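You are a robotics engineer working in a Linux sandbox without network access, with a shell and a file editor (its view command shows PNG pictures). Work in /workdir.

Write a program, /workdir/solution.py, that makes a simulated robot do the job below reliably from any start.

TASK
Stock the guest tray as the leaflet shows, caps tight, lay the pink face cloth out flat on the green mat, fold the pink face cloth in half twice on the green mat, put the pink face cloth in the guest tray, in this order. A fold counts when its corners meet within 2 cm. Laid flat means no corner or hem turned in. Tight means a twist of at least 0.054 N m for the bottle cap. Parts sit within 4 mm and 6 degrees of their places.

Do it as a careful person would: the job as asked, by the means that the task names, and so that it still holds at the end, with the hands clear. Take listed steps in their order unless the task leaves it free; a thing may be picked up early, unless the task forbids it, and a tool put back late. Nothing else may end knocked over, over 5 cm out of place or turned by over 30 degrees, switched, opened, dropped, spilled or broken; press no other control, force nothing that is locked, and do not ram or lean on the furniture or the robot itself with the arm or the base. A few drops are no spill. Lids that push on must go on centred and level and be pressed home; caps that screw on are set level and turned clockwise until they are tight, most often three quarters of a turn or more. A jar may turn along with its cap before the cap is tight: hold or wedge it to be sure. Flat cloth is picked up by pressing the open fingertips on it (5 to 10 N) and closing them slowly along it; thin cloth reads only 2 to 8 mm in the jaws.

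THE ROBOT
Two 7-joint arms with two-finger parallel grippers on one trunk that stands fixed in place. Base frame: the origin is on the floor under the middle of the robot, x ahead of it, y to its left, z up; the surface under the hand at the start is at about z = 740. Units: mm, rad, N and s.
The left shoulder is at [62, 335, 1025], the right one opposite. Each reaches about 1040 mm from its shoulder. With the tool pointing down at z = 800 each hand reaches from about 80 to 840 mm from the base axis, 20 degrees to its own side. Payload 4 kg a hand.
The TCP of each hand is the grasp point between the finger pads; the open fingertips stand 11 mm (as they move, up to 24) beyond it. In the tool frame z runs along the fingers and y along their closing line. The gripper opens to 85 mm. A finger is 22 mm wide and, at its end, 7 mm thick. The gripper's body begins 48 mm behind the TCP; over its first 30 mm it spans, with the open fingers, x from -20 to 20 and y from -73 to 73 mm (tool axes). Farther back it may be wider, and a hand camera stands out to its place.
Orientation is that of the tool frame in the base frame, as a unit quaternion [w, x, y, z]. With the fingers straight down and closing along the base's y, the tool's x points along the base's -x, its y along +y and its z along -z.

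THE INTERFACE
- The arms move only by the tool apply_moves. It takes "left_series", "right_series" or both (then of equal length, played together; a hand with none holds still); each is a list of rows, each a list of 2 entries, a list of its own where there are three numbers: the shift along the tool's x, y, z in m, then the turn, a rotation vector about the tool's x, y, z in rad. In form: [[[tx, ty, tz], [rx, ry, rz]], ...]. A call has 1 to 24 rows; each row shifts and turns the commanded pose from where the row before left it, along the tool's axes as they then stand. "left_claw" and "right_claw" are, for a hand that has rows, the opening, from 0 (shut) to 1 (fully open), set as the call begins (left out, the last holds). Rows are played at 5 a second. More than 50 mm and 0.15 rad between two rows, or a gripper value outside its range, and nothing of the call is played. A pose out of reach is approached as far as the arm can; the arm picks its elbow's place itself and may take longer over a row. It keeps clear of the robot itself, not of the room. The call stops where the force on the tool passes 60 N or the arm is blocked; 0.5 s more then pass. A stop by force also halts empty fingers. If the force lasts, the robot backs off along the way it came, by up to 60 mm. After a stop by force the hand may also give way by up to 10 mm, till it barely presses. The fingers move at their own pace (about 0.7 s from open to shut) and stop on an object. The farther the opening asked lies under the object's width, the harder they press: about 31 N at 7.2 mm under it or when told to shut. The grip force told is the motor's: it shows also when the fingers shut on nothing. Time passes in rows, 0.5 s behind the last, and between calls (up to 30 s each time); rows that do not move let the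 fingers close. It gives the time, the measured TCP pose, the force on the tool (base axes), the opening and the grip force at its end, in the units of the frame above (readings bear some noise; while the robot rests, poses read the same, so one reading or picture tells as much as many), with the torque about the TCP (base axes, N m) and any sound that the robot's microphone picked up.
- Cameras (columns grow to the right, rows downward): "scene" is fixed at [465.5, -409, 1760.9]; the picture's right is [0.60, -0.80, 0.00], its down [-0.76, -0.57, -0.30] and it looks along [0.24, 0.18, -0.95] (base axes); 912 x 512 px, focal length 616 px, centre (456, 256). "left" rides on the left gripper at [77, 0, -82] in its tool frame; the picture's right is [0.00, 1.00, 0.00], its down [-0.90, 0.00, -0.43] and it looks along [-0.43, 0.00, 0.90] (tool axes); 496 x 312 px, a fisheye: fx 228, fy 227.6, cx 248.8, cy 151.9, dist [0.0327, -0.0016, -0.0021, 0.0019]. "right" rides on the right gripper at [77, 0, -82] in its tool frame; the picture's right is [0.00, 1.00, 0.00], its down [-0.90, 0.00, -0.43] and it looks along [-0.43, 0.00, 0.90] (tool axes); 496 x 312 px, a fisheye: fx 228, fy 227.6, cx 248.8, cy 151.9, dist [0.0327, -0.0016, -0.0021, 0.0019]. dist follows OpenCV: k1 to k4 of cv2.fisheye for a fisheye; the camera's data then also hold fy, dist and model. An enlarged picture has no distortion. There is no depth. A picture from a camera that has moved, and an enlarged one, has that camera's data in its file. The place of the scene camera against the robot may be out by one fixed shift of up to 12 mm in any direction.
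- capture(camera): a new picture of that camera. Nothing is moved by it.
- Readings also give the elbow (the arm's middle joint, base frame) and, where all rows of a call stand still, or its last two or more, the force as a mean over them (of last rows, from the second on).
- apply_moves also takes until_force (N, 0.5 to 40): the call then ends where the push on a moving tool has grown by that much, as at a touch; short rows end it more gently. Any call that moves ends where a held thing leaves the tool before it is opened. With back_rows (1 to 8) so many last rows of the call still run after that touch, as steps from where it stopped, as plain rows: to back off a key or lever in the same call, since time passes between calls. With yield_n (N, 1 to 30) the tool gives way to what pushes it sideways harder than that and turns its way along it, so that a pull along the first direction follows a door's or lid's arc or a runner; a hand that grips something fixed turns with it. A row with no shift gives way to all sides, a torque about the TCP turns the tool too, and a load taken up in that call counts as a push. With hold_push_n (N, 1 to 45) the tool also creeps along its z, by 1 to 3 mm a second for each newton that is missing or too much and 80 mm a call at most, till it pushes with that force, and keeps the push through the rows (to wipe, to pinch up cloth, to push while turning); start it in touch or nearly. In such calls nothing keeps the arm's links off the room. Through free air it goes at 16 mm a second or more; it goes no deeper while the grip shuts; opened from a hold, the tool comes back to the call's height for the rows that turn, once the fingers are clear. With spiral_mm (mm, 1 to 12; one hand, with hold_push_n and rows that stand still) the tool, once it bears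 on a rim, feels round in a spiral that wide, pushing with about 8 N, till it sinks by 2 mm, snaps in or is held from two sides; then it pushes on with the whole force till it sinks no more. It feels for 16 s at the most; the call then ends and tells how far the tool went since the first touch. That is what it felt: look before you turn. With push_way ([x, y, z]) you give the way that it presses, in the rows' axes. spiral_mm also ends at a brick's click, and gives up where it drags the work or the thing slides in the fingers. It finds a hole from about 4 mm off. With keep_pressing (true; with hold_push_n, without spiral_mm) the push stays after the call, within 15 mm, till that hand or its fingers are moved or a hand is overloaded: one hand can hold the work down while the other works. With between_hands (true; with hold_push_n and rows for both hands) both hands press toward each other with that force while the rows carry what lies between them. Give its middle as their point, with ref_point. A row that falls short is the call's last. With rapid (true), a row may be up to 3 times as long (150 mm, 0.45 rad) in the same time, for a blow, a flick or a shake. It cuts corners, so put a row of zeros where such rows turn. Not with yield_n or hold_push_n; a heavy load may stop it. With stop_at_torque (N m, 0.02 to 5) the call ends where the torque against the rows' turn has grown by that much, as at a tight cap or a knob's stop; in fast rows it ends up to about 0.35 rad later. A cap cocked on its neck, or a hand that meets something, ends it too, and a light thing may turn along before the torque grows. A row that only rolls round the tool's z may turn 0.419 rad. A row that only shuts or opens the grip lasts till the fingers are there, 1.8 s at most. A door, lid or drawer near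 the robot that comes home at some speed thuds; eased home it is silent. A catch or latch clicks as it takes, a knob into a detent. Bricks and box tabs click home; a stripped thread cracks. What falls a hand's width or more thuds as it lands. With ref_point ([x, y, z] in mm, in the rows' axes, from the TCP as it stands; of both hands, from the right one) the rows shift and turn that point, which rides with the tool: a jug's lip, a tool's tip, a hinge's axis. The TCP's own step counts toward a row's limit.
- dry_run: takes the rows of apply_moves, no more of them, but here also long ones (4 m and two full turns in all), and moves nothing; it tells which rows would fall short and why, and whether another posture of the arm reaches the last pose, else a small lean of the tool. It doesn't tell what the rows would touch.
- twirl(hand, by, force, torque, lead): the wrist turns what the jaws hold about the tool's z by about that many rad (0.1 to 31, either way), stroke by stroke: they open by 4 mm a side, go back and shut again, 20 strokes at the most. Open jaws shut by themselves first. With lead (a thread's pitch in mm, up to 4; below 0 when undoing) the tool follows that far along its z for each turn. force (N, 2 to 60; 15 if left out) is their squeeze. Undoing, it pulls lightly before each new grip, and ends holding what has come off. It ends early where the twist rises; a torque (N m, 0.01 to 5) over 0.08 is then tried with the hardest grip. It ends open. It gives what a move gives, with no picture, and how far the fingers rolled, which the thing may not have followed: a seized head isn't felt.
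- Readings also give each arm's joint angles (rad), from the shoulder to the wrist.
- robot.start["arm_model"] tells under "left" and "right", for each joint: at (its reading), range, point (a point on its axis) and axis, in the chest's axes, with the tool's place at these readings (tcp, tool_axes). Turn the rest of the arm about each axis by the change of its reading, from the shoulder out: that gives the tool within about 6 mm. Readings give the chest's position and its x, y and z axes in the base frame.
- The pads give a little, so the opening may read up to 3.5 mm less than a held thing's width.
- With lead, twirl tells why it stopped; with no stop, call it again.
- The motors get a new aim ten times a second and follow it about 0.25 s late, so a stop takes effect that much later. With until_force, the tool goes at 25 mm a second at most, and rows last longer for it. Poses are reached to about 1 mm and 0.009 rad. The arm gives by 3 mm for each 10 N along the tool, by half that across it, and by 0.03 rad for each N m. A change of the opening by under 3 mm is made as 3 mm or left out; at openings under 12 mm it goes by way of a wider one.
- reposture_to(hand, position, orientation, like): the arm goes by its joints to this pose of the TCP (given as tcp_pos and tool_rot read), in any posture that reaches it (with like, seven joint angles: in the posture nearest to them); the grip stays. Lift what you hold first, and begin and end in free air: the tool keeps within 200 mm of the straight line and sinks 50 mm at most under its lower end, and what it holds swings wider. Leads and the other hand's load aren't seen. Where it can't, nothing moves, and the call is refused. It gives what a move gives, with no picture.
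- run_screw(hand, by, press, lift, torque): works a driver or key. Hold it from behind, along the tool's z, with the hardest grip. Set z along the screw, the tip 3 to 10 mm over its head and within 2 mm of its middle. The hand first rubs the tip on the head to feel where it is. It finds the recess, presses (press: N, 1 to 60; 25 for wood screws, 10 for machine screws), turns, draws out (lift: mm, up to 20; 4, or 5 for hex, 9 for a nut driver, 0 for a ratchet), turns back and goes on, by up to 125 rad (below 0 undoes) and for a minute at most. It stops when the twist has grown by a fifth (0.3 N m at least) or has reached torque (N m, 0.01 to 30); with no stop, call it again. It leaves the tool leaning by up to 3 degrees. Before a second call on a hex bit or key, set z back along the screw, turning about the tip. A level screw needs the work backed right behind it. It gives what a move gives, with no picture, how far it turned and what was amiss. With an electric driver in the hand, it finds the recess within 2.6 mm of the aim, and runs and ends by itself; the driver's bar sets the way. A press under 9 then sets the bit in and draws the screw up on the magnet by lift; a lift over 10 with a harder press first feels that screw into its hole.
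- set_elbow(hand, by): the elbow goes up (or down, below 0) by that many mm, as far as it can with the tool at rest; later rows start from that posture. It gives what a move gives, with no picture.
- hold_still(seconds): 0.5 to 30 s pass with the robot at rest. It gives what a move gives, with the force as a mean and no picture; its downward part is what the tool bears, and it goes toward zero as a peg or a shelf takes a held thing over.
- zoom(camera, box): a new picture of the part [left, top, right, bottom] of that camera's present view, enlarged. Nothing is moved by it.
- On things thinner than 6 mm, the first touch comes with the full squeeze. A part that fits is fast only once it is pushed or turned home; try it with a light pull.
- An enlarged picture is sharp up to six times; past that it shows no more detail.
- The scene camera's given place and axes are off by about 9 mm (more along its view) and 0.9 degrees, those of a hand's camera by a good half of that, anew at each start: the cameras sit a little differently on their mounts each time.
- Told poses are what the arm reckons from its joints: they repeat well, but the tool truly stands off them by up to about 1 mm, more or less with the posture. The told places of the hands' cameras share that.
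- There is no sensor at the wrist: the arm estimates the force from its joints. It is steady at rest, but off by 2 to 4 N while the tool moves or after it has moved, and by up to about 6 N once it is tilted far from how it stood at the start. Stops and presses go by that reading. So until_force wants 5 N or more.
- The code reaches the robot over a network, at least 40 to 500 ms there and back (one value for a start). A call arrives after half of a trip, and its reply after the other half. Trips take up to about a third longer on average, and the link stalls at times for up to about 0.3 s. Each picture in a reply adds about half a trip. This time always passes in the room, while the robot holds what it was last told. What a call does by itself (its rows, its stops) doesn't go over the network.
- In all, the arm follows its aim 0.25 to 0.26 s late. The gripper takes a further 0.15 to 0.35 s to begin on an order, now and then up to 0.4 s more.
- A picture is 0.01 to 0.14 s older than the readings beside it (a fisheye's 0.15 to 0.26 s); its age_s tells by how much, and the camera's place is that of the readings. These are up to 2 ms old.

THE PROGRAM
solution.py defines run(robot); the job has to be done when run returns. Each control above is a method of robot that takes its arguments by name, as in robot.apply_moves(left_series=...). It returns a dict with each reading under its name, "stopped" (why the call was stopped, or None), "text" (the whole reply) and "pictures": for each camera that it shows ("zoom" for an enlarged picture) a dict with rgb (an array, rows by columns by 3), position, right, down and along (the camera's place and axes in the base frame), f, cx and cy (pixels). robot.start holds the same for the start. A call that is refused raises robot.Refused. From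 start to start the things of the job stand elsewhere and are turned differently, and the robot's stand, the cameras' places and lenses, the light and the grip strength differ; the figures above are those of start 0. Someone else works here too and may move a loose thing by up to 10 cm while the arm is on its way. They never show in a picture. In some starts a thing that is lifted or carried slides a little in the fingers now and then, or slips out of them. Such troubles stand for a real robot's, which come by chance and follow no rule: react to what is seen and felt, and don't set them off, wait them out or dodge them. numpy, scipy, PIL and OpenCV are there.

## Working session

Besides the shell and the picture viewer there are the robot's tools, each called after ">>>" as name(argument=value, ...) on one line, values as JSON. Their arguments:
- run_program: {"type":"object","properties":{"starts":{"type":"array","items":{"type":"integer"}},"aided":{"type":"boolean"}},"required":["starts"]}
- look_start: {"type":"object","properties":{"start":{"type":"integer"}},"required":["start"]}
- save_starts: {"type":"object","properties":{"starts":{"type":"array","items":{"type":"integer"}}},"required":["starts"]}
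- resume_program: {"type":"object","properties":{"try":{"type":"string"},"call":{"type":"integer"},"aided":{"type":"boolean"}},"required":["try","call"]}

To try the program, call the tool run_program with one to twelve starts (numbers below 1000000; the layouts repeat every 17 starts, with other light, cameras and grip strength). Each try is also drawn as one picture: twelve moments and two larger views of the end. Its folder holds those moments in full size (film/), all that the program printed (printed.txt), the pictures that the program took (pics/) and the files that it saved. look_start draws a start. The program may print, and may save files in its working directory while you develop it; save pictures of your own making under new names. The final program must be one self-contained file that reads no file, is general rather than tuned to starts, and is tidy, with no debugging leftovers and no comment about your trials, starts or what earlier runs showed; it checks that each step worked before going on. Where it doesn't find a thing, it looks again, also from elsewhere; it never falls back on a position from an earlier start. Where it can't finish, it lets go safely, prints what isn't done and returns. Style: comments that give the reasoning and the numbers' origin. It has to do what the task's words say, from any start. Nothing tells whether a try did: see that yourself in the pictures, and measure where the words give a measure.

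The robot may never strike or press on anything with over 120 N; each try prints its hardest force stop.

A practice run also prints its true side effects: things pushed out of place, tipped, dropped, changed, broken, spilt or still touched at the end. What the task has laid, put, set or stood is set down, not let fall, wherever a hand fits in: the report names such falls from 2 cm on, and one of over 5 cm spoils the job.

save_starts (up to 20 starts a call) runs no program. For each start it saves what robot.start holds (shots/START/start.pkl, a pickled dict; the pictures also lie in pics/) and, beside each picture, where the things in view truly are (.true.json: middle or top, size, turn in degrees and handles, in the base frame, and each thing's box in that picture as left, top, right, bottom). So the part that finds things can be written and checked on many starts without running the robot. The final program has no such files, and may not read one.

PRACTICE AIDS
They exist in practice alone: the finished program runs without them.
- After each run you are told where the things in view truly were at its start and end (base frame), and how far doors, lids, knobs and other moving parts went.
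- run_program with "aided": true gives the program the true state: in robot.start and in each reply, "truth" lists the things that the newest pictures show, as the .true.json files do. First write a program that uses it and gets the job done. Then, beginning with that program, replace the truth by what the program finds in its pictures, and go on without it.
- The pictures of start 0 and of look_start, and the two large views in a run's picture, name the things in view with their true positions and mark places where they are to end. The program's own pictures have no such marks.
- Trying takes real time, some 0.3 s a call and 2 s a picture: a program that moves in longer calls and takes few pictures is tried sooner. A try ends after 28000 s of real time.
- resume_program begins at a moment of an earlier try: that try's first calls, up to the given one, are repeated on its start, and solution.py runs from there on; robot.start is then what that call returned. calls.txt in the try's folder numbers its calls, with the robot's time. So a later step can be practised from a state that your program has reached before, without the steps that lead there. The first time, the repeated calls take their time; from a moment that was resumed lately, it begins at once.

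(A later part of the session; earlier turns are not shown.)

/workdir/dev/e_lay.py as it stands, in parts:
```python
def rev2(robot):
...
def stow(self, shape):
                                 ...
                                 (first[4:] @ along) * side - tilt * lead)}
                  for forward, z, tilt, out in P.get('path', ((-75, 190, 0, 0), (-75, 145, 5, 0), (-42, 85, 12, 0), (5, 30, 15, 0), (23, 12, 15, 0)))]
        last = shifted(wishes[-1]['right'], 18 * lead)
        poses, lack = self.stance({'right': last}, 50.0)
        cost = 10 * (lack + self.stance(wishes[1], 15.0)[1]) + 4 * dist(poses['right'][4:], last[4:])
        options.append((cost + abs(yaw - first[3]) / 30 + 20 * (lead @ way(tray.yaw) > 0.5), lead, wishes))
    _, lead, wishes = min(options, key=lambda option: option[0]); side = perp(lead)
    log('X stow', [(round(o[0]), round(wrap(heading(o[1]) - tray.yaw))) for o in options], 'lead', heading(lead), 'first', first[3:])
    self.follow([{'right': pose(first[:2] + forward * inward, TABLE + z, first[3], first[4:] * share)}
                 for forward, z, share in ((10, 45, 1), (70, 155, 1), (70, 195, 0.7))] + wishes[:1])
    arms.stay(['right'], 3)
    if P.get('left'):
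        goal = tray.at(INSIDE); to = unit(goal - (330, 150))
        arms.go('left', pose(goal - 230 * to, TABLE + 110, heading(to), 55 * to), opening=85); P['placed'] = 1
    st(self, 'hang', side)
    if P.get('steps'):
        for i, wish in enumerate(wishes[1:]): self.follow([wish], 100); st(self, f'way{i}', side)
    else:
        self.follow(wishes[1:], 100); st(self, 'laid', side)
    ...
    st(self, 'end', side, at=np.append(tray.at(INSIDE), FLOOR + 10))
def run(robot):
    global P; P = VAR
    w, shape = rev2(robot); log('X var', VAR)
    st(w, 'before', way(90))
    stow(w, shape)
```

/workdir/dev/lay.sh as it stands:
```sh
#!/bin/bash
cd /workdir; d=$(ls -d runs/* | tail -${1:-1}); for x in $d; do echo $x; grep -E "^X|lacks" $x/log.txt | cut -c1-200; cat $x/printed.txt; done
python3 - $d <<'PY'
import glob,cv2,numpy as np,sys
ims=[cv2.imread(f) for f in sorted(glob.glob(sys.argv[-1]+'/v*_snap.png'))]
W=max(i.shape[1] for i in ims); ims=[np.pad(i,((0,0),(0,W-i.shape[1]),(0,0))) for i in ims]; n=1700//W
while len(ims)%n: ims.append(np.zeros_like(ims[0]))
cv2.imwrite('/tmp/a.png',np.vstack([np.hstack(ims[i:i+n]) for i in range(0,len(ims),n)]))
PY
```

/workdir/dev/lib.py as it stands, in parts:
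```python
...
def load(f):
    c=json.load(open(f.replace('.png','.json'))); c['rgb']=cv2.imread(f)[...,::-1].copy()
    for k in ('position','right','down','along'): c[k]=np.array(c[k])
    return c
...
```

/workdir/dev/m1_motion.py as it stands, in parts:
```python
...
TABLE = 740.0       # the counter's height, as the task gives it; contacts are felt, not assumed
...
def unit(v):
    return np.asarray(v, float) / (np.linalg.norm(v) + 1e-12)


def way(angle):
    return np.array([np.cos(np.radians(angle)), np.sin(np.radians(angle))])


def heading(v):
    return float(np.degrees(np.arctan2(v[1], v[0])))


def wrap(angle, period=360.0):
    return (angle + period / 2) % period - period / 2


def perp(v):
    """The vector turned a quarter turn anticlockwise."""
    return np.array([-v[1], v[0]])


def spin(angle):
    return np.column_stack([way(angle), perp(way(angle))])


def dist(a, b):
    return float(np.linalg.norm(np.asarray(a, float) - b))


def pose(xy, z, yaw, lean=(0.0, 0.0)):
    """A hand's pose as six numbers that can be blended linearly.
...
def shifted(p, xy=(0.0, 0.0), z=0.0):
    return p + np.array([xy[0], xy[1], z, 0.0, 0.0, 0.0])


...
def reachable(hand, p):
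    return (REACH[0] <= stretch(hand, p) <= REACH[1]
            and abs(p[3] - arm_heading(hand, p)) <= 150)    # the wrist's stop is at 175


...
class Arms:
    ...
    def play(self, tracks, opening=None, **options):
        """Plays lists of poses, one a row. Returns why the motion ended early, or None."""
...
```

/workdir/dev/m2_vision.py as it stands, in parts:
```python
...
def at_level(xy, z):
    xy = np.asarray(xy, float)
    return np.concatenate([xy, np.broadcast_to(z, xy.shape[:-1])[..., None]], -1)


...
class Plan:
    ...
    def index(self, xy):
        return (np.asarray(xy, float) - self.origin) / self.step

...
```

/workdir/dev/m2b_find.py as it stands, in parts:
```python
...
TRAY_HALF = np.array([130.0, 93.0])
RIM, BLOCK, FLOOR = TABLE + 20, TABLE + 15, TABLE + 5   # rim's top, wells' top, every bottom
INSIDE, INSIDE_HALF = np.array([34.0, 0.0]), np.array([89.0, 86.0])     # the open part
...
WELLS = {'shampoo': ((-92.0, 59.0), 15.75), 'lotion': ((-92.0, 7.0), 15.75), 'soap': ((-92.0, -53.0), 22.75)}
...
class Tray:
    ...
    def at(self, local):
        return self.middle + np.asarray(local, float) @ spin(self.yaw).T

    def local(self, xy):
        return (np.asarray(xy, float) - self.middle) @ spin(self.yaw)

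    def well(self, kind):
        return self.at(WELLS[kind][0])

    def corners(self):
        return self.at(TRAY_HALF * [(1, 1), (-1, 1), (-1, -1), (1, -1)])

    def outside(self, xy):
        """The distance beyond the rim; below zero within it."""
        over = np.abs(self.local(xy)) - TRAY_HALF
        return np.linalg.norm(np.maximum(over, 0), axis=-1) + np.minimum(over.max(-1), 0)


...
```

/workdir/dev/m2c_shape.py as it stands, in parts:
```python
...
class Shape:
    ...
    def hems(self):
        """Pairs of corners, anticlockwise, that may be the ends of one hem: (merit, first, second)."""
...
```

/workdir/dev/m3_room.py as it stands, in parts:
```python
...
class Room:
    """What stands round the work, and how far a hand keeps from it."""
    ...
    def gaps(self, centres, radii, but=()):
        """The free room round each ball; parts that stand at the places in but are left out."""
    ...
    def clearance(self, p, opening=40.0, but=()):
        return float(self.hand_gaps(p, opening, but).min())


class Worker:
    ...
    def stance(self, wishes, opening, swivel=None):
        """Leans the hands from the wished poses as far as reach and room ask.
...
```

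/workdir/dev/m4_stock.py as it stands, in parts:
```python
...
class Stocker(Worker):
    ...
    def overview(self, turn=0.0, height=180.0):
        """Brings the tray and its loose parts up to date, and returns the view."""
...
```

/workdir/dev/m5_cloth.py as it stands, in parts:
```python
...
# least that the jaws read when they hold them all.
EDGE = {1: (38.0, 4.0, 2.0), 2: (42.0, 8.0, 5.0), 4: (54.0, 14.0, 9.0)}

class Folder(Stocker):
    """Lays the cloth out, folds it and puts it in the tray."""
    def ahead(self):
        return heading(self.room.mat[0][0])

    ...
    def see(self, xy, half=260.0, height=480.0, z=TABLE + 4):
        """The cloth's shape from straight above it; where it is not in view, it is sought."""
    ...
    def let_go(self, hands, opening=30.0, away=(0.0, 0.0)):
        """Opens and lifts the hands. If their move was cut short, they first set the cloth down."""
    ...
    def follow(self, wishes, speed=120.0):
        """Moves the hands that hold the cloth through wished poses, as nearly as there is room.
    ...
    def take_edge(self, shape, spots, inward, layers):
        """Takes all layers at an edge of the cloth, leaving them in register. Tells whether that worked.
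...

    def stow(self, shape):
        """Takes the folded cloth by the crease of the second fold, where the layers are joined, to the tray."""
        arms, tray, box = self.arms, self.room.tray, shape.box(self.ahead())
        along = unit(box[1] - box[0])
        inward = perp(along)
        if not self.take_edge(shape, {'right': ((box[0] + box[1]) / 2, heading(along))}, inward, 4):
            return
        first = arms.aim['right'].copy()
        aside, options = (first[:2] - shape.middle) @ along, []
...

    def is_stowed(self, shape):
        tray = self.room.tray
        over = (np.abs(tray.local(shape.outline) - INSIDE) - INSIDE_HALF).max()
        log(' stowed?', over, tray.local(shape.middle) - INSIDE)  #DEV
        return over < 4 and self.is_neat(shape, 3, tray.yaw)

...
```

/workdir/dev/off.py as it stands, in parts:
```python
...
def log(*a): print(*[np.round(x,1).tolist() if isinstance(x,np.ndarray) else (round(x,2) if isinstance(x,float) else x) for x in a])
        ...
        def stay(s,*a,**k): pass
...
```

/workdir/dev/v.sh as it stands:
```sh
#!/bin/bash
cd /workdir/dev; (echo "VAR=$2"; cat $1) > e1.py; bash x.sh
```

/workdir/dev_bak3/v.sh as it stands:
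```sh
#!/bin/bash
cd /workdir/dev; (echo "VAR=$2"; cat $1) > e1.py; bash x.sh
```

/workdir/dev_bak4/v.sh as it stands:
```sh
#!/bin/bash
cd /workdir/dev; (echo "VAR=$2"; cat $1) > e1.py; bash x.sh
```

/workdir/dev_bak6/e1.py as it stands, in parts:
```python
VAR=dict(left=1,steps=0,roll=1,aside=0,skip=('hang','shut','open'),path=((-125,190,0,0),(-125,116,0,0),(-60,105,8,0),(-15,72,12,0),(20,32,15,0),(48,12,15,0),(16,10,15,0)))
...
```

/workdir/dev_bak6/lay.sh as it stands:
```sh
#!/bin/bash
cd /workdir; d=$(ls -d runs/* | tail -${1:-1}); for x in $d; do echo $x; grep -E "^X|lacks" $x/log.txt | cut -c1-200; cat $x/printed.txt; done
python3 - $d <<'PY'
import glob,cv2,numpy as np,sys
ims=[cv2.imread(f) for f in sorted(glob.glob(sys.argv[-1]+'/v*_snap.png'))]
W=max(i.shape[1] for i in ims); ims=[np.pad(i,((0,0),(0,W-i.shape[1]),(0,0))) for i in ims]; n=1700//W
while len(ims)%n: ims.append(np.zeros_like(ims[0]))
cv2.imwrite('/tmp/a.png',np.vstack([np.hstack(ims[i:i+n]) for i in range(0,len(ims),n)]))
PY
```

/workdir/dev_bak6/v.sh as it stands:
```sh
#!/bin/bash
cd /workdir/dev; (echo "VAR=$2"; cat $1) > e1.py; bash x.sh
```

```bash
cd /workdir; cat > /tmp/t8.py <<'E'
exec(open('/workdir/dev/off.py').read())
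import matplotlib
E
python3 -c "import matplotlib" ; cat > /tmp/t8.py <<'E'
exec(open('/workdir/dev/off.py').read())
ims=[]
for f in sorted(glob.glob('/workdir/runs/0[5-7]*/mark_stow_*.pkl')):
    st=pickle.load(open(f,'rb')); r=st['room']; t=Tray(*r['tray'][1:]); o=st['outline']; m=o.mean(0); ah=heading(r['mat'][0][0])
    print(f.split('/')[-2], 'cloth',m.round(),'ahead %.0f'%ah,'tray',t.middle.round(),'yaw %.0f'%wrap(t.yaw),'cloth in tray frame',(t.local(m)-INSIDE).round(),'wall',round(r['wall'][1]))
    im=np.full((330,330,3),255,np.uint8); px=lambda p:(np.column_stack([(200-np.atleast_2d(p)[:,1])*0.4,(950-np.atleast_2d(p)[:,0])*0.4])).astype(np.int32)
    cv2.polylines(im,[px(o)],True,(200,0,200),1); cv2.polylines(im,[px(t.corners())],True,(0,100,200),1)
    for k in WELLS: cv2.circle(im,tuple(px(t.well(k))[0].tolist()),6,(0,0,0),1 if k=='soap' else -1)
    for n,of in [r['wall'],r['brink']]+([r['leaflet'][:2]] if r['leaflet'] else []): cv2.polylines(im,[px(np.array([n*of+perp(n)*k for k in(-1500,1500)]))],False,(90,90,90),1)
    cv2.putText(im,f.split('/')[-2],(3,14),0,.45,(0,0,0),1); ims.append(im)
ims=ims[-20:]
while len(ims)%5: ims.append(np.zeros_like(ims[0]))
cv2.imwrite('/tmp/a.png',np.vstack([np.hstack(ims[i:i+5]) for i in range(0,len(ims),5)]))
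E
python3 /tmp/t8.py; grep -n "drag\|slide" dev/e_stow.py dev/e_stow2.py | head; ls shots | wc -l; python3 - <<'E'
import json,glob
for L in range(17):
    fs=glob.glob(f'/workdir/shots/{L}/pics/*scene*.true.json')+glob.glob(f'/workdir/shots/{L}/*scene*.true.json')
    if not fs: print(L,'none'); continue
    d=json.load(open(fs[0])); d=d if isinstance(d,list) else d.get('things',d)
    print(L,[(t['name'],[round(x) for x in t['centre'][:2]],t.get('yaw')) for t in d if t['name'] in('guest tray','green mat')])
E
```

```text
054_start272 cloth [587. -35.] ahead 1 tray [ 531. -299.] yaw 71 cloth in tray frame [234.  32.] wall 597
054_start283 cloth [ 619. -139.] ahead 1 tray [ 554. -534.] yaw 124 cloth in tray frame [ 255. -276.] wall 690
057_start290 cloth [588. -33.] ahead 0 tray [ 464. -376.] yaw -162 cloth in tray frame [-255. -290.] wall 591
057_start296 cloth [615. -84.] ahead -0 tray [ 532. -352.] yaw 96 cloth in tray frame [ 224. -110.] wall 636
057_start297 cloth [580. -37.] ahead 0 tray [ 486. -412.] yaw -170 cloth in tray frame [-191. -354.] wall 588
057_start298 cloth [584. -36.] ahead 0 tray [ 543. -321.] yaw -172 cloth in tray frame [-116. -276.] wall 586
057_start299 cloth [587. -40.] ahead 0 tray [ 482. -404.] yaw 103 cloth in tray frame [ 297. -185.] wall 584
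057_start302 cloth [584. -42.] ahead 2 tray [ 490. -388.] yaw 55 cloth in tray frame [304. 120.] wall 588
057_start303 cloth [582. -33.] ahead 2 tray [ 455. -357.] yaw 151 cloth in tray frame [  11. -346.] wall 589
057_start305 cloth [593. -32.] ahead 0 tray [ 487. -414.] yaw -127 cloth in tray frame [-403. -145.] wall 593
074_start3402 cloth [645. -84.] ahead -0 tray [ 548. -378.] yaw 70 cloth in tray frame [276.  11.] wall 639
074_start3404 cloth [601. -30.] ahead 0 tray [ 456. -431.] yaw -165 cloth in tray frame [-276. -351.] wall 585
074_start3405 cloth [629. -96.] ahead -0 tray [ 553. -370.] yaw -90 cloth in tray frame [-308.   75.] wall 640
074_start3407 cloth [ 629. -105.] ahead 0 tray [ 535. -364.] yaw 98 cloth in tray frame [ 210. -128.] wall 645
074_start3408 cloth [599. -24.] ahead 0 tray [ 487. -410.] yaw -170 cloth in tray frame [-209. -362.] wall 588
074_start3409 cloth [604. -27.] ahead 0 tray [ 544. -322.] yaw -171 cloth in tray frame [-139. -282.] wall 590
074_start3411 cloth [ 667. -150.] ahead 0 tray [ 556. -532.] yaw 124 cloth in tray frame [ 220. -306.] wall 692
074_start3413 cloth [604. -36.] ahead 0 tray [ 491. -386.] yaw 57 cloth in tray frame [322.  94.] wall 594
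074_start3414 cloth [596. -30.] ahead -0 tray [ 452. -353.] yaw 152 cloth in tray frame [  -8. -353.] wall 587
074_start3416 cloth [602. -39.] ahead 0 tray [ 486. -412.] yaw -126 cloth in tray frame [-403. -128.] wall 592
074_start3416 cloth [609. -26.] ahead 0 tray [ 486. -412.] yaw -128 cloth in tray frame [-414. -140.] wall 592
17Traceback (most recent call last):
  File "<string>", line 1, in <module>
    import matplotlib
ModuleNotFoundError: No module named 'matplotlib'
Traceback (most recent call last):
  File "<stdin>", line 6, in <module>
KeyError: 'centre'
```

View /tmp/a.png

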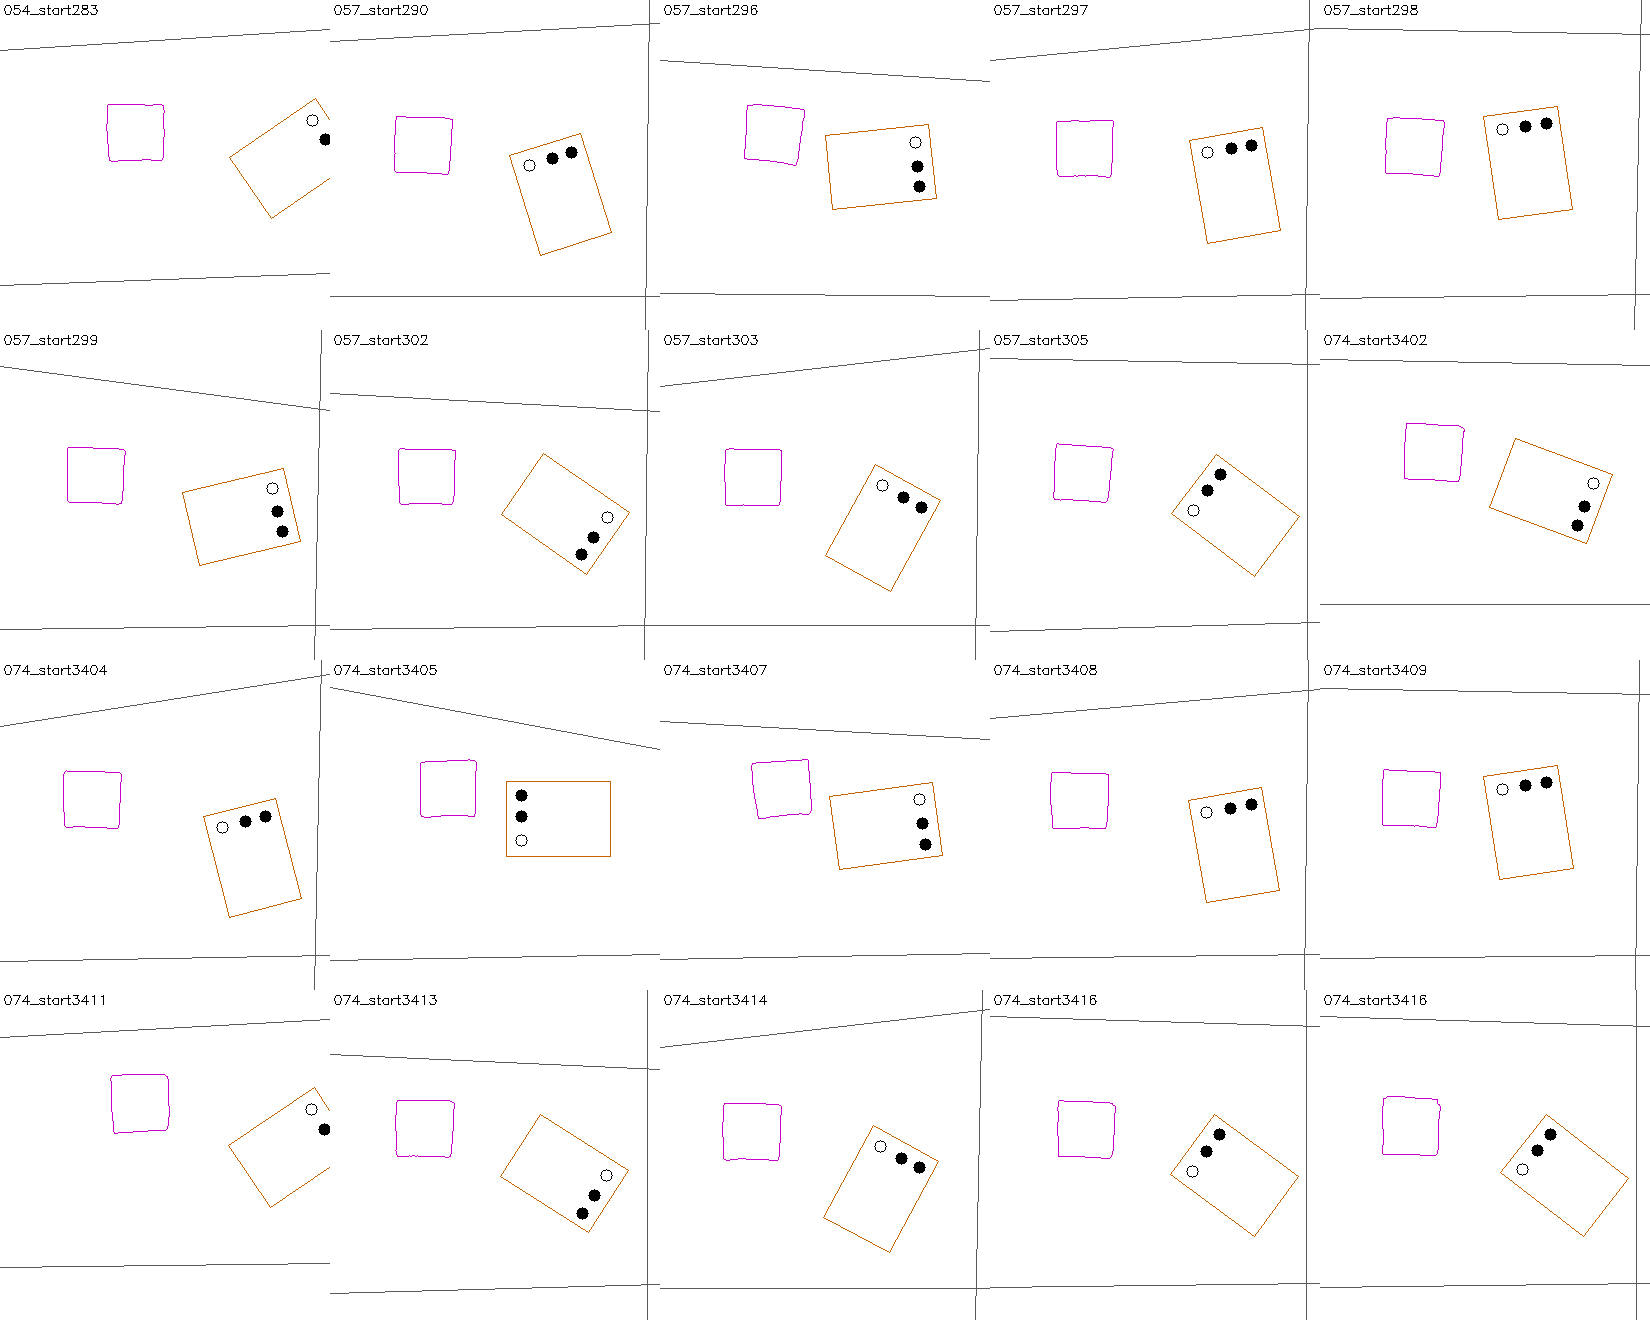

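```bash
cd /workdir; python3 - <<'E'
s=open('dev/e_lay.py').read()
s=s.replace("""    self.follow([{'right': pose(first[:2] + forward * inward, TABLE + z, first[3], first[4:] * share)}
                 for forward, z, share in ((10, 45, 1), (70, 155, 1), (70, 195, 0.7))] + wishes[:1])
""","""    self.follow([{'right': pose(first[:2] + forward * inward, TABLE + z, first[3], first[4:] * share)}
                 for forward, z, share in P.get('lift', ((10, 45, 1), (70, 155, 1), (70, 195, 0.7)))] + wishes[:1], P.get('speed', 120))
""")
open('dev/e_lay.py','w').write(s)
E
bash dev/v.sh e_lay.py "dict(left=1,steps=1,roll=1,aside=0,skip=(),speed=80,lift=((0,20,1),(-30,22,1)),path=((-200,20,15,0),(-145,40,15,0),(-105,55,15,0),(-55,52,15,0),(0,34,15,0),(42,14,15,0),(34,10,15,0)))"
```

```text
built
```

>>> resume_program(try="061_start1714", call=482, aided=true)

```text
start 1714: the program ran to its end; ended at 854 s after 60 calls; force stops 0; side effects: none; picture: runs/075_start1714/film.png
truly, at the start (base frame, mm): guest tray middle [450.0, -359.0, 750.0], turned 151.0 degrees; little shampoo bottle middle [355.0, -359.0, 780.0], turned 151.0 degrees; little lotion bottle middle [441.0, -407.0, 780.0], turned 151.0 degrees; round soap middle [402.0, -285.0, 757.0], turned 151.0 degrees; bottle cap middle [425.0, -345.0, 753.0], turned 151.0 degrees; bottle cap middle [491.0, -325.0, 753.0], turned 151.0 degrees; pink face cloth middle [819.0, -380.0, 762.0], its own corners [[859.0, -324.0, 743.0], [769.0, -363.0, 743.0], [776.0, -517.0, 743.0], [925.0, -342.0, 744.0]], 33% lying open; green mat top [640.0, -115.0, 740.0], turned -90.0 degrees; guest tray inside top [420.0, -343.0, 745.0], turned 151.0 degrees; yellow t-shirt middle [624.0, 154.0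, 763.0], its own corners (two of the hem, then the upper outer ends) [[535.0, 135.0, 742.0], [605.0, 76.0, 755.0], [679.0, 67.0, 751.0], [589.0, 256.0, 741.0]], the middle of its top edge [731.0, 122.0, 754.0], 24% lying open; guest tray leaflet middle [931.0, -40.0, 873.0], turned -84.0 degrees
truly, at the end (base frame, mm): guest tray middle [451.0, -358.0, 750.0], turned 153.0 degrees; little shampoo bottle middle [505.0, -453.0, 780.0], turned 153.0 degrees; little lotion bottle middle [530.0, -407.0, 780.0], turned 153.0 degrees; round soap middle [557.0, -354.0, 757.0], turned 152.0 degrees; bottle cap middle [530.0, -407.0, 814.0], turned -28.0 degrees; bottle cap middle [505.0, -453.0, 814.0], turned -28.0 degrees; pink face cloth middle [422.0, -347.0, 758.0], its own corners [[509.0, -322.0, 756.0], [508.0, -321.0, 764.0], [504.0, -329.0, 773.0], [514.0, -318.0, 748.0]], 25% lying open; green mat top [640.0, -115.0, 740.0], turned -90.0 degrees; guest tray inside top [421.0, -343.0, 745.0], turned 153.0 degrees; yellow t-shirt middle [624.0, 154.0, 763.0], its own corners (two of the hem, then the upper outer ends) [[535.0, 135.0, 742.0], [605.0, 76.0, 755.0], [679.0, 67.0, 751.0], [589.0, 256.0, 741.0]], the middle of its top edge [731.0, 122.0, 754.0], 24% lying open
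```

```bash
cd /workdir; bash dev/lay.sh
```

```text
runs/075_start1714
X var {'left': 1, 'steps': 1, 'roll': 1, 'aside': 0, 'skip': (), 'speed': 80, 'lift': ((0, 20, 1), (-30, 22, 1)), 'path': ((-200, 20, 15, 0), (-145, 40, 15, 0), (-105, 55, 15, 0), (-55, 52, 15, 0), (0
X before   side/lead [[-6, 1], [1, 2], [3, 0], [-3, -2]] z [3, 10, 18, 26] spread 9 w 84.80 from tip [389, 200] 180 [-0.0, 0.0]
X shut     side/lead [[2, 6], [2, -1], [0, -2], [-2, 4]] z [3, 10, 18, 27] spread 8 w 11.50 from tip [64, -94] 10 [-0.0, -15.0]
X stow [(43, 90), (107, -180), (313, 0)] lead -118.00 first [-1.2, 0.4, 15.3]
X hang     side/lead [[1, 6], [2, -1], [0, -3], [-2, 4]] z [3, 10, 18, 27] spread 9 w 10.70 from tip [66, -93] 21 [0.0, -15.0]
X way0     side/lead [[1, 5], [1, -1], [0, -2], [-1, 3]] z [3, 10, 18, 25] spread 7 w 10.70 from tip [67, -84] 45 [-0.0, -15.0]
X way1     side/lead [[2, 6], [1, 0], [0, -2], [-2, 2]] z [3, 9, 18, 22] spread 9 w 10.70 from tip [69, -75] 59 [-0.0, -15.0]
X way2     side/lead [[2, 1], [1, 1], [1, -3], [-2, 2]] z [3, 10, 16, 26] spread 5 w 10.70 from tip [68, -85] 57 [-0.0, -15.0]
X way3     side/lead [[3, -7], [1, -2], [0, -2], [0, 4]] z [24, 28, 37, 40] spread 11 w 10.70 from tip [69, -82] 39 [-0.0, -15.0]
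X way4     side/lead [[5, -10], [2, -3], [-1, -3], [-1, 6]] z [8, 16, 24, 34] spread 17 w 10.70 from tip [67, -95] 19 [-0.0, -15.0]
X way5     side/lead [[5, -9], [1, -3], [0, -3], [-1, 6]] z [8, 16, 24, 33] spread 16 w 10.70 from tip [67, -91] 17 [-0.0, -15.0]
X open     side/lead [[3, -9], [0, -2], [0, -3], [0, 5]] z [8, 16, 24, 33] spread 15 w 49.60 from tip [67, -105] 15 [-0.0, -15.0]
X end      side/lead [[3, -9], [1, -3], [-1, -3], [0, 6]] z [8, 16, 24, 33] spread 15 w 70.80 from tip [66, -112] 75 [-0.0, -15.0]
```

View /tmp/a.png

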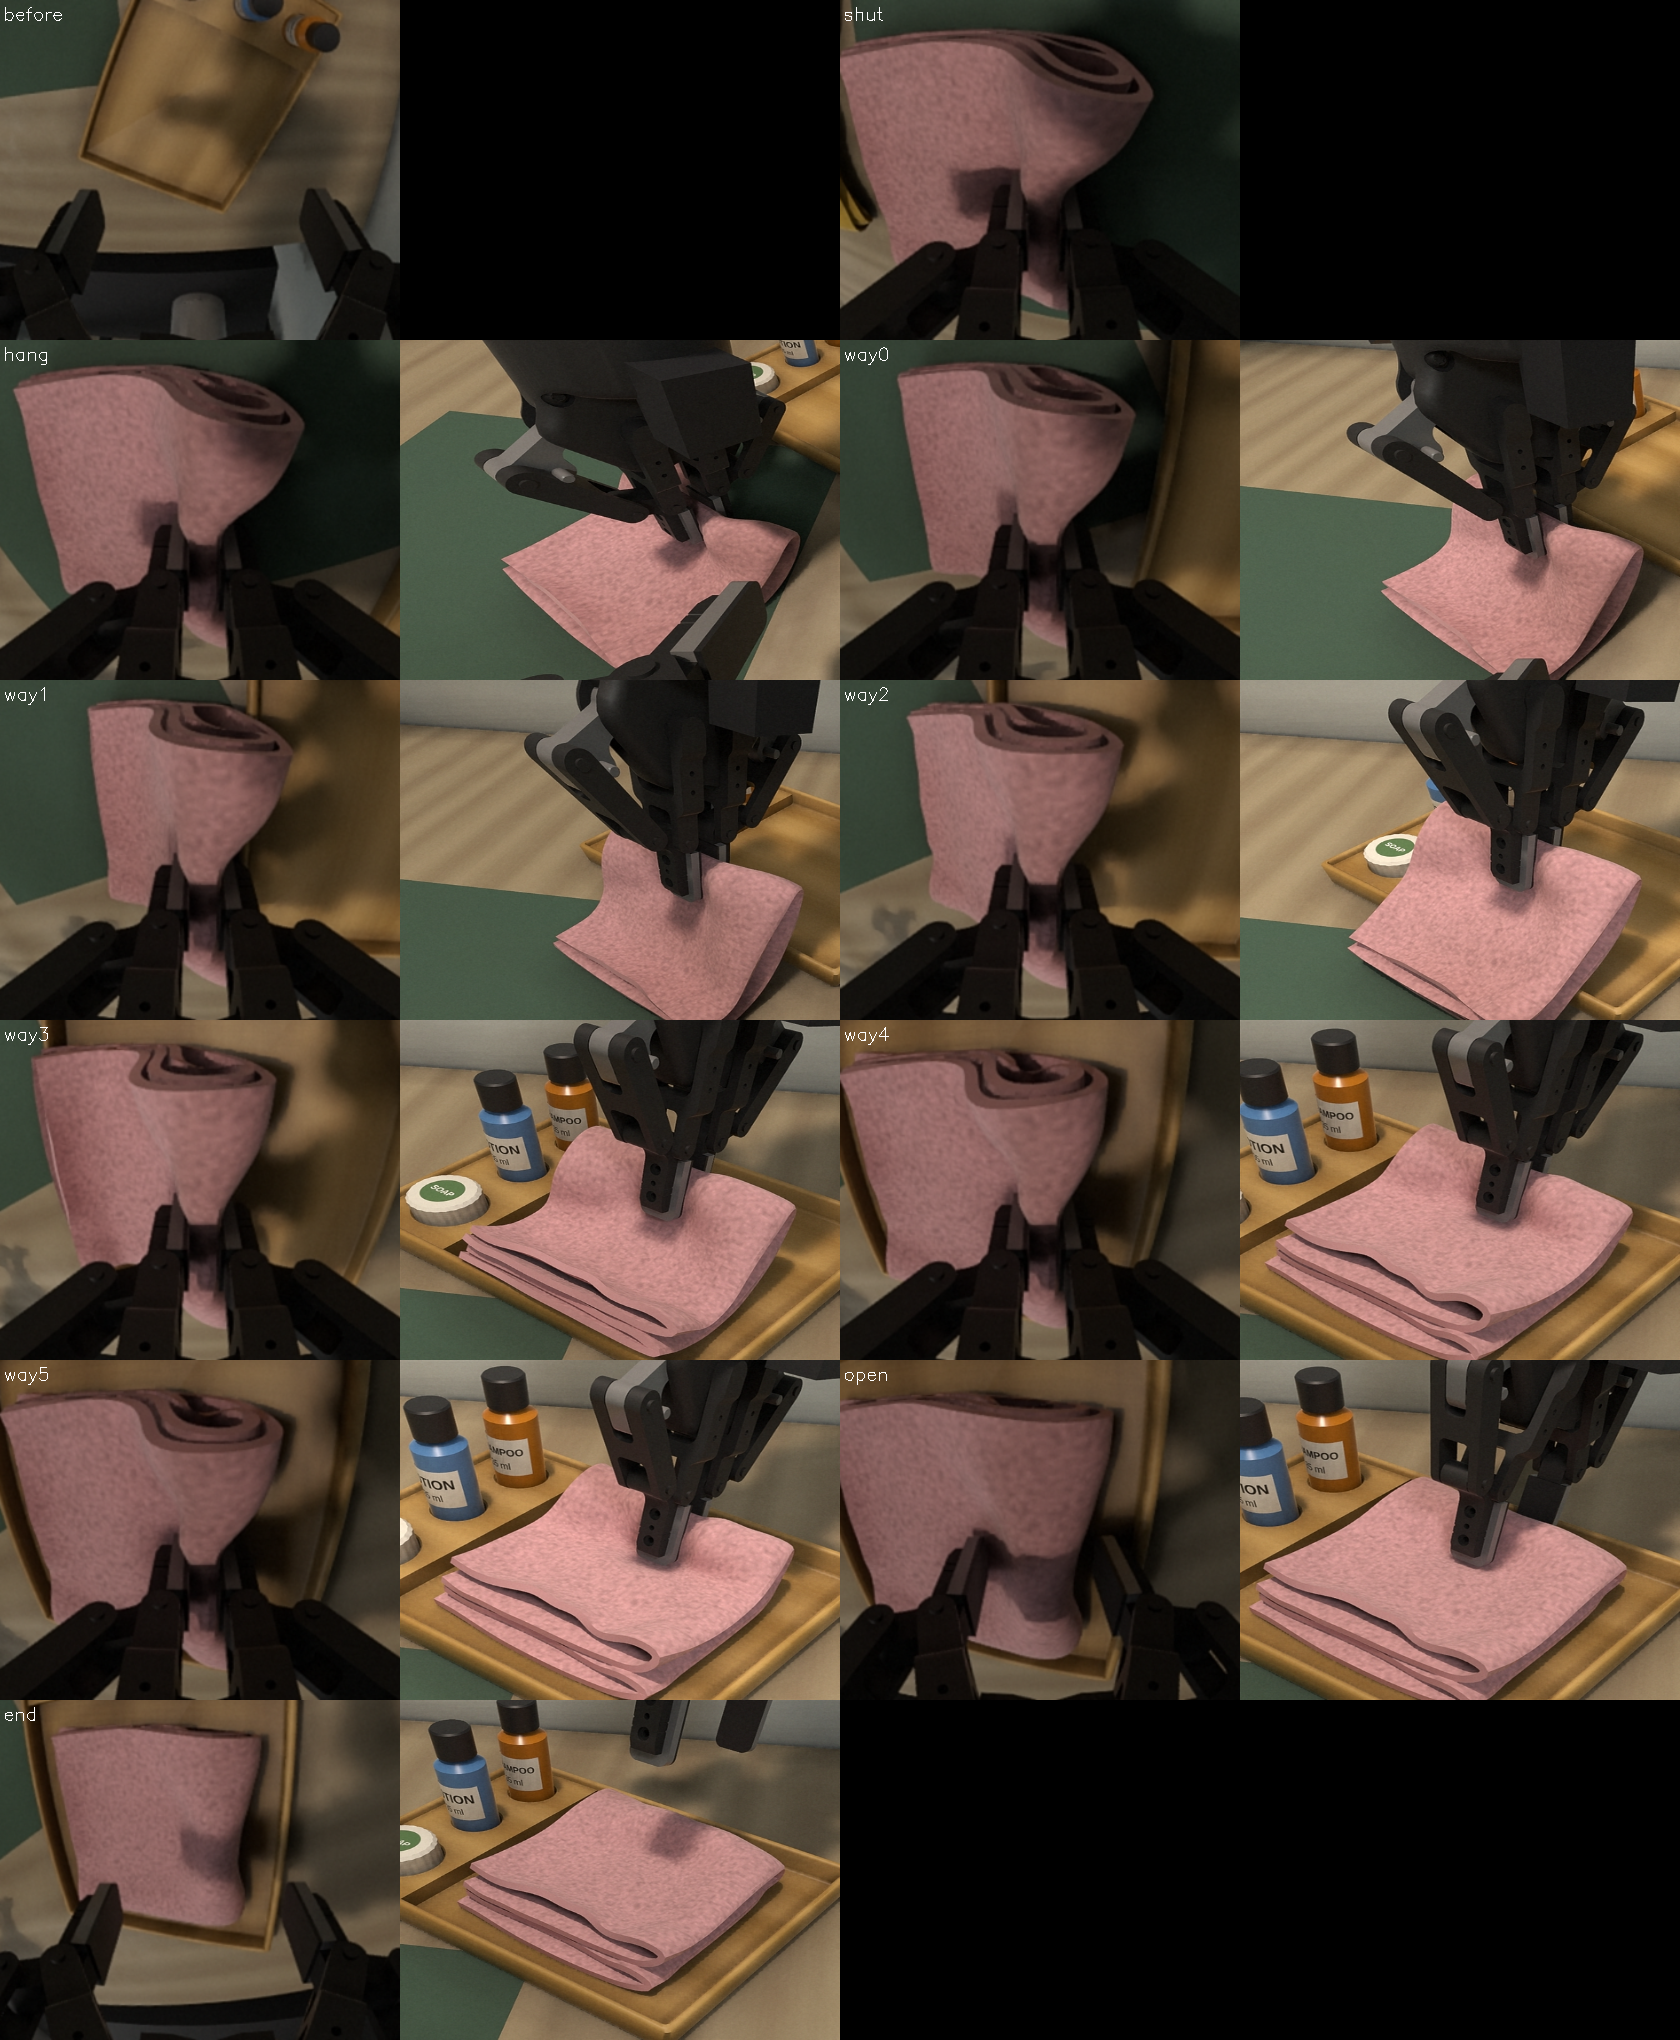

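```bash
cd /workdir; mkdir -p dev_bak7; cp dev/m*.py dev_bak7/; python3 - <<'E'
s=open('dev/m5_cloth.py').read()
a=s.index("    def stow(self, shape):"); b=s.index("    def is_stowed(self, shape):")
new='''    def way_to_tray(self, first, lead, corners):
        """The poses that draw the folded cloth round these corners and into the tray along lead, and their cost.

        The cloth's middle trails 35 behind the tips, and its corners sweep 100 round that.
        """
        room, middle = self.room, self.room.tray.at(INSIDE)
        stops = [first[:2] - 35 * way(first[3] - 90), *corners, middle - (TRAY_HALF[1] + 105) * lead]
        knots = [(*stops[0], first[3] - 90)]
        for a, b in zip(stops[:-1], stops[1:]):
            ease = min(25.0, dist(a, b) / 2) * unit(b - a)      # it turns as it moves, and so stays taut
            facing = knots[-1][2] + wrap(heading(b - a) - knots[-1][2])
            knots += [(*(a + ease), facing), (*(b - ease), facing)]
        knots = np.array(knots + [(*(stops[-1] + 15 * lead), knots[-1][2] + wrap(heading(lead) - knots[-1][2]))])
        track = np.vstack([np.linspace(a, b, 2 + int(np.linalg.norm((b - a) / (70, 70, 25))))[1:]
                           for a, b in zip(knots[:-1], knots[1:])])
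        spots = track[:, :2]
        free = min(room.tray.outside(spots).min() + 15, (room.brink[1] - spots @ room.brink[0]).min() + 20,
                   room.gaps(at_level(spots, TABLE), np.zeros(len(spots))).min())
        poses = [pose(spot + 35 * way(facing), TABLE + 28, facing + 90, -15 * way(facing))
                 for spot, facing in zip(spots, track[:, 2])]
        # The crease rides over the rim with its drooping ends clear, and the hems then drop in behind it.
        poses += [pose(middle + forward * lead, FLOOR + z, poses[-1][3], -15 * lead)
                  for forward, z in ((-135, 42), (-105, 55), (-55, 52), (0, 34), (40, 12))]
        free = min(free, 100 + min(room.clearance(p, 15.0) for p in poses))
        strain = sum(not reachable('right', p) for p in poses)
        length = np.linalg.norm(np.diff(knots * (1, 1, 2), axis=0), axis=1).sum()
        return length + 40 * max(100 - free, 0) + 100 * strain, poses

    def stow(self, shape):
        """Draws the folded cloth into the tray by the crease of its second fold, where the layers are joined.

        It stays on the counter as far as the rim: hung up and laid down again, the layers slide apart.
        """
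        arms, tray, box = self.arms, self.room.tray, shape.box(self.ahead())
        along = unit(box[1] - box[0])
        if not self.take_edge(shape, {'right': ((box[0] + box[1]) / 2, heading(along))}, perp(along), 4):
            return
        first, options = arms.aim['right'].copy(), []
        for side in (-1, 1):    # it goes in over a long side, where the bottles leave the hand room
            lead = side * perp(way(tray.yaw))
            turns = [tray.at((TRAY_HALF + 105) * signs) for signs in ((1, 1), (1, -1), (-1, -1), (-1, 1))]
            options += [(*self.way_to_tray(first, lead, corners), lead) for corners in [[]] + [[t] for t in turns]]
        if DETOUR: options = [(*self.way_to_tray(first, perp(way(tray.yaw)), DETOUR), perp(way(tray.yaw)))]  #DEV
        _, poses, lead = min(options, key=lambda option: option[0])
        log('stow', [round(o[0]) for o in options], wrap(heading(lead) - tray.yaw))  #DEV
        if self.follow([{'right': p} for p in [shifted(first, z=TABLE + 25 - first[2])] + poses], 90):
            log(' held', arms.width('right'))  #DEV
            if PEEK: PEEK(self, 'laid', perp(lead))  #DEV
            # The top finger pins the layers while the crease unrolls. The rim has held the bottom
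            # layer back by about 15, which that finger undoes by stroking the top one toward the hems.
            arms.stay(['right'], 2, hold_push_n=4)
            widths = np.linspace(arms.width('right'), 50.0, 4)
            step = ((widths[1] - widths[0]) / 2 - STROKE / 3) * lead
            for width in widths[1:]:
                arms.play({'right': [shifted(arms.aim['right'], step)] * 2}, width, hold_push_n=4)
                if PEEK: PEEK(self, 'open', perp(lead))  #DEV
        self.let_go(['right'], 50.0, 6 * lead)
        self.lead = heading(lead) + 180  #DEV

'''
s=s[:a]+new+s[b:]
s=s.replace("EDGE = {1:","STROKE = 13.0\nEDGE = {1:")
open('dev/m5_cloth.py','w').write(s)
open('dev/m9_dev.py','a').write("DETOUR = None; PEEK = None\n")
e=open('dev/e_lay.py').read()
e=e[:e.index("def stow(self, shape):")]+'''
def run(robot):
    global P, DETOUR, PEEK, STROKE; P = VAR
    w, shape = rev2(robot); log('X var', VAR)
    DETOUR = P.get('detour') and [np.array(p, float) for p in P['detour']]; STROKE = P.get('stroke', STROKE); PEEK = st
    st(w, 'before', way(0))
    w.stow(shape)
    st(w, 'end', way(w.lead - 90))
    if P.get('check'):
        w.overview(); shape = w.see(w.room.tray.at(INSIDE), 180.0, 360.0, FLOOR + 12); log('X stowed', w.is_stowed(shape))
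'''
open('dev/e_drag.py','w').write(e)
E
cat > /tmp/t9.py <<'E'
exec(open('/workdir/dev/off.py').read())
ims=[]; seen=set()
for f in sorted(glob.glob('/workdir/runs/0*/mark_stow_*.pkl'))[::-1]:
    L=int(f.split('/')[-2].split('start')[1])%17
    if L in seen: continue
    seen.add(L)
    st=pickle.load(open(f,'rb')); r=st['room']; w=Folder.__new__(Folder); w.room=Room(); w.room.__dict__.update(r); t=w.room.tray=Tray(*r['tray'][1:]); o=st['outline']; m=o.mean(0)
    first=pose(m+(0,-35),750,0,(0,15)); opts=[]
    for side in(-1,1):
        lead=side*perp(way(t.yaw)); turns=[t.at((TRAY_HALF+105)*s) for s in((1,1),(1,-1),(-1,-1),(-1,1))]
        opts+=[w.way_to_tray(first,lead,c) for c in [[]]+[[x] for x in turns]]
    c,poses=min(opts,key=lambda o:o[0]); st_=[w.stance({'right':p},10.0) for p in poses]
    print(L,f.split('/')[-2],sorted(round(o[0]) for o in opts)[:4],len(poses),'lack',max(round(s[1]) for s in st_),'lean change',max(round(dist(s[0]['right'][4:],p[4:])) for s,p in zip(st_,poses)),'yaw',round(min(p[3] for p in poses)),round(max(p[3] for p in poses)),round(poses[-1][3]))
    im=np.full((330,360,3),255,np.uint8); px=lambda p:(np.column_stack([(150-np.atleast_2d(p)[:,1])*0.4,(950-np.atleast_2d(p)[:,0])*0.4])).astype(np.int32)
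    cv2.polylines(im,[px(o)],True,(200,0,200),1); cv2.polylines(im,[px(t.corners())],True,(0,100,200),2)
    for p in poses: cv2.polylines(im,[px(p[:2]+np.array([(70,-25),(70,97),(-70,97),(-70,-25)])@spin(p[3]).T)],True,(180,180,180),1)
    cv2.polylines(im,[px(np.array(poses)[:,:2])],False,(0,0,255),1)
    for k in WELLS: cv2.circle(im,tuple(px(t.well(k))[0].tolist()),6,(0,0,0),1 if k=='soap' else -1)
    for n,of in [r['wall'],r['brink']]+([r['leaflet'][:2]] if r['leaflet'] else []): cv2.polylines(im,[px(np.array([n*of+perp(n)*k for k in(-1500,1500)]))],False,(90,90,90),1)
    cv2.putText(im,'%d %s'%(L,f.split('/')[-2]),(3,14),0,.45,(0,0,0),1); ims.append(im)
while len(ims)%5: ims.append(np.zeros_like(ims[0]))
cv2.imwrite('/tmp/a.png',np.vstack([np.hstack(ims[i:i+5]) for i in range(0,len(ims),5)]))
E
python3 /tmp/t9.py;  bash dev/v.sh e_drag.py "dict(skip=(),detour=((400,-20),(400,-130)),check=1)"
```

```text
16 074_start3416 [1083, 1095, 5200, 5559] 17 lack 0 lean change 16 yaw -46 52 52
14 074_start3414 [213, 1096, 1121, 6850] 10 lack 0 lean change 0 yaw -31 -16 -28
13 074_start3413 [986, 1419, 3381, 3618] 19 lack 0 lean change 9 yaw -73 57 57
11 074_start3411 [357, 652, 4560, 5316] 12 lack 0 lean change 0 yaw -56 8 -56
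9 074_start3409 [339, 1335, 1603, 4343] 13 lack 0 lean change 0 yaw -50 9 9
8 074_start3408 [550, 1149, 3813, 6984] 14 lack 0 lean change 2 yaw -42 10 10
7 074_start3407 [1653, 2255, 3317, 4812] 24 lack 0 lean change 15 yaw -81 98 98
5 074_start3405 [1361, 2572, 3203, 4609] 25 lack 0 lean change 6 yaw -82 90 90
4 074_start3404 [1632, 2061, 5820, 7583] 14 lack 0 lean change 7 yaw -46 15 15
2 074_start3402 [806, 2740, 2922, 3059] 22 lack 0 lean change 0 yaw -89 70 70
10 057_start299 [474, 481, 3685, 4890] 14 lack 0 lean change 0 yaw -77 16 -77
1 057_start290 [673, 1003, 5377, 5615] 15 lack 0 lean change 6 yaw -53 18 18
0 054_start272 [911, 2215, 2978, 3266] 22 lack 0 lean change 3 yaw -98 71 71
6 046_start244 [327, 1065, 1304, 6220] 12 lack 0 lean change 0 yaw -51 -17 -41
3 046_start241 [391, 979, 3354, 4613] 11 lack 0 lean change 0 yaw -55 -11 -55
12 032_start216 [671, 672, 4553, 5210] 16 lack 0 lean change 1 yaw -57 34 34
built
```

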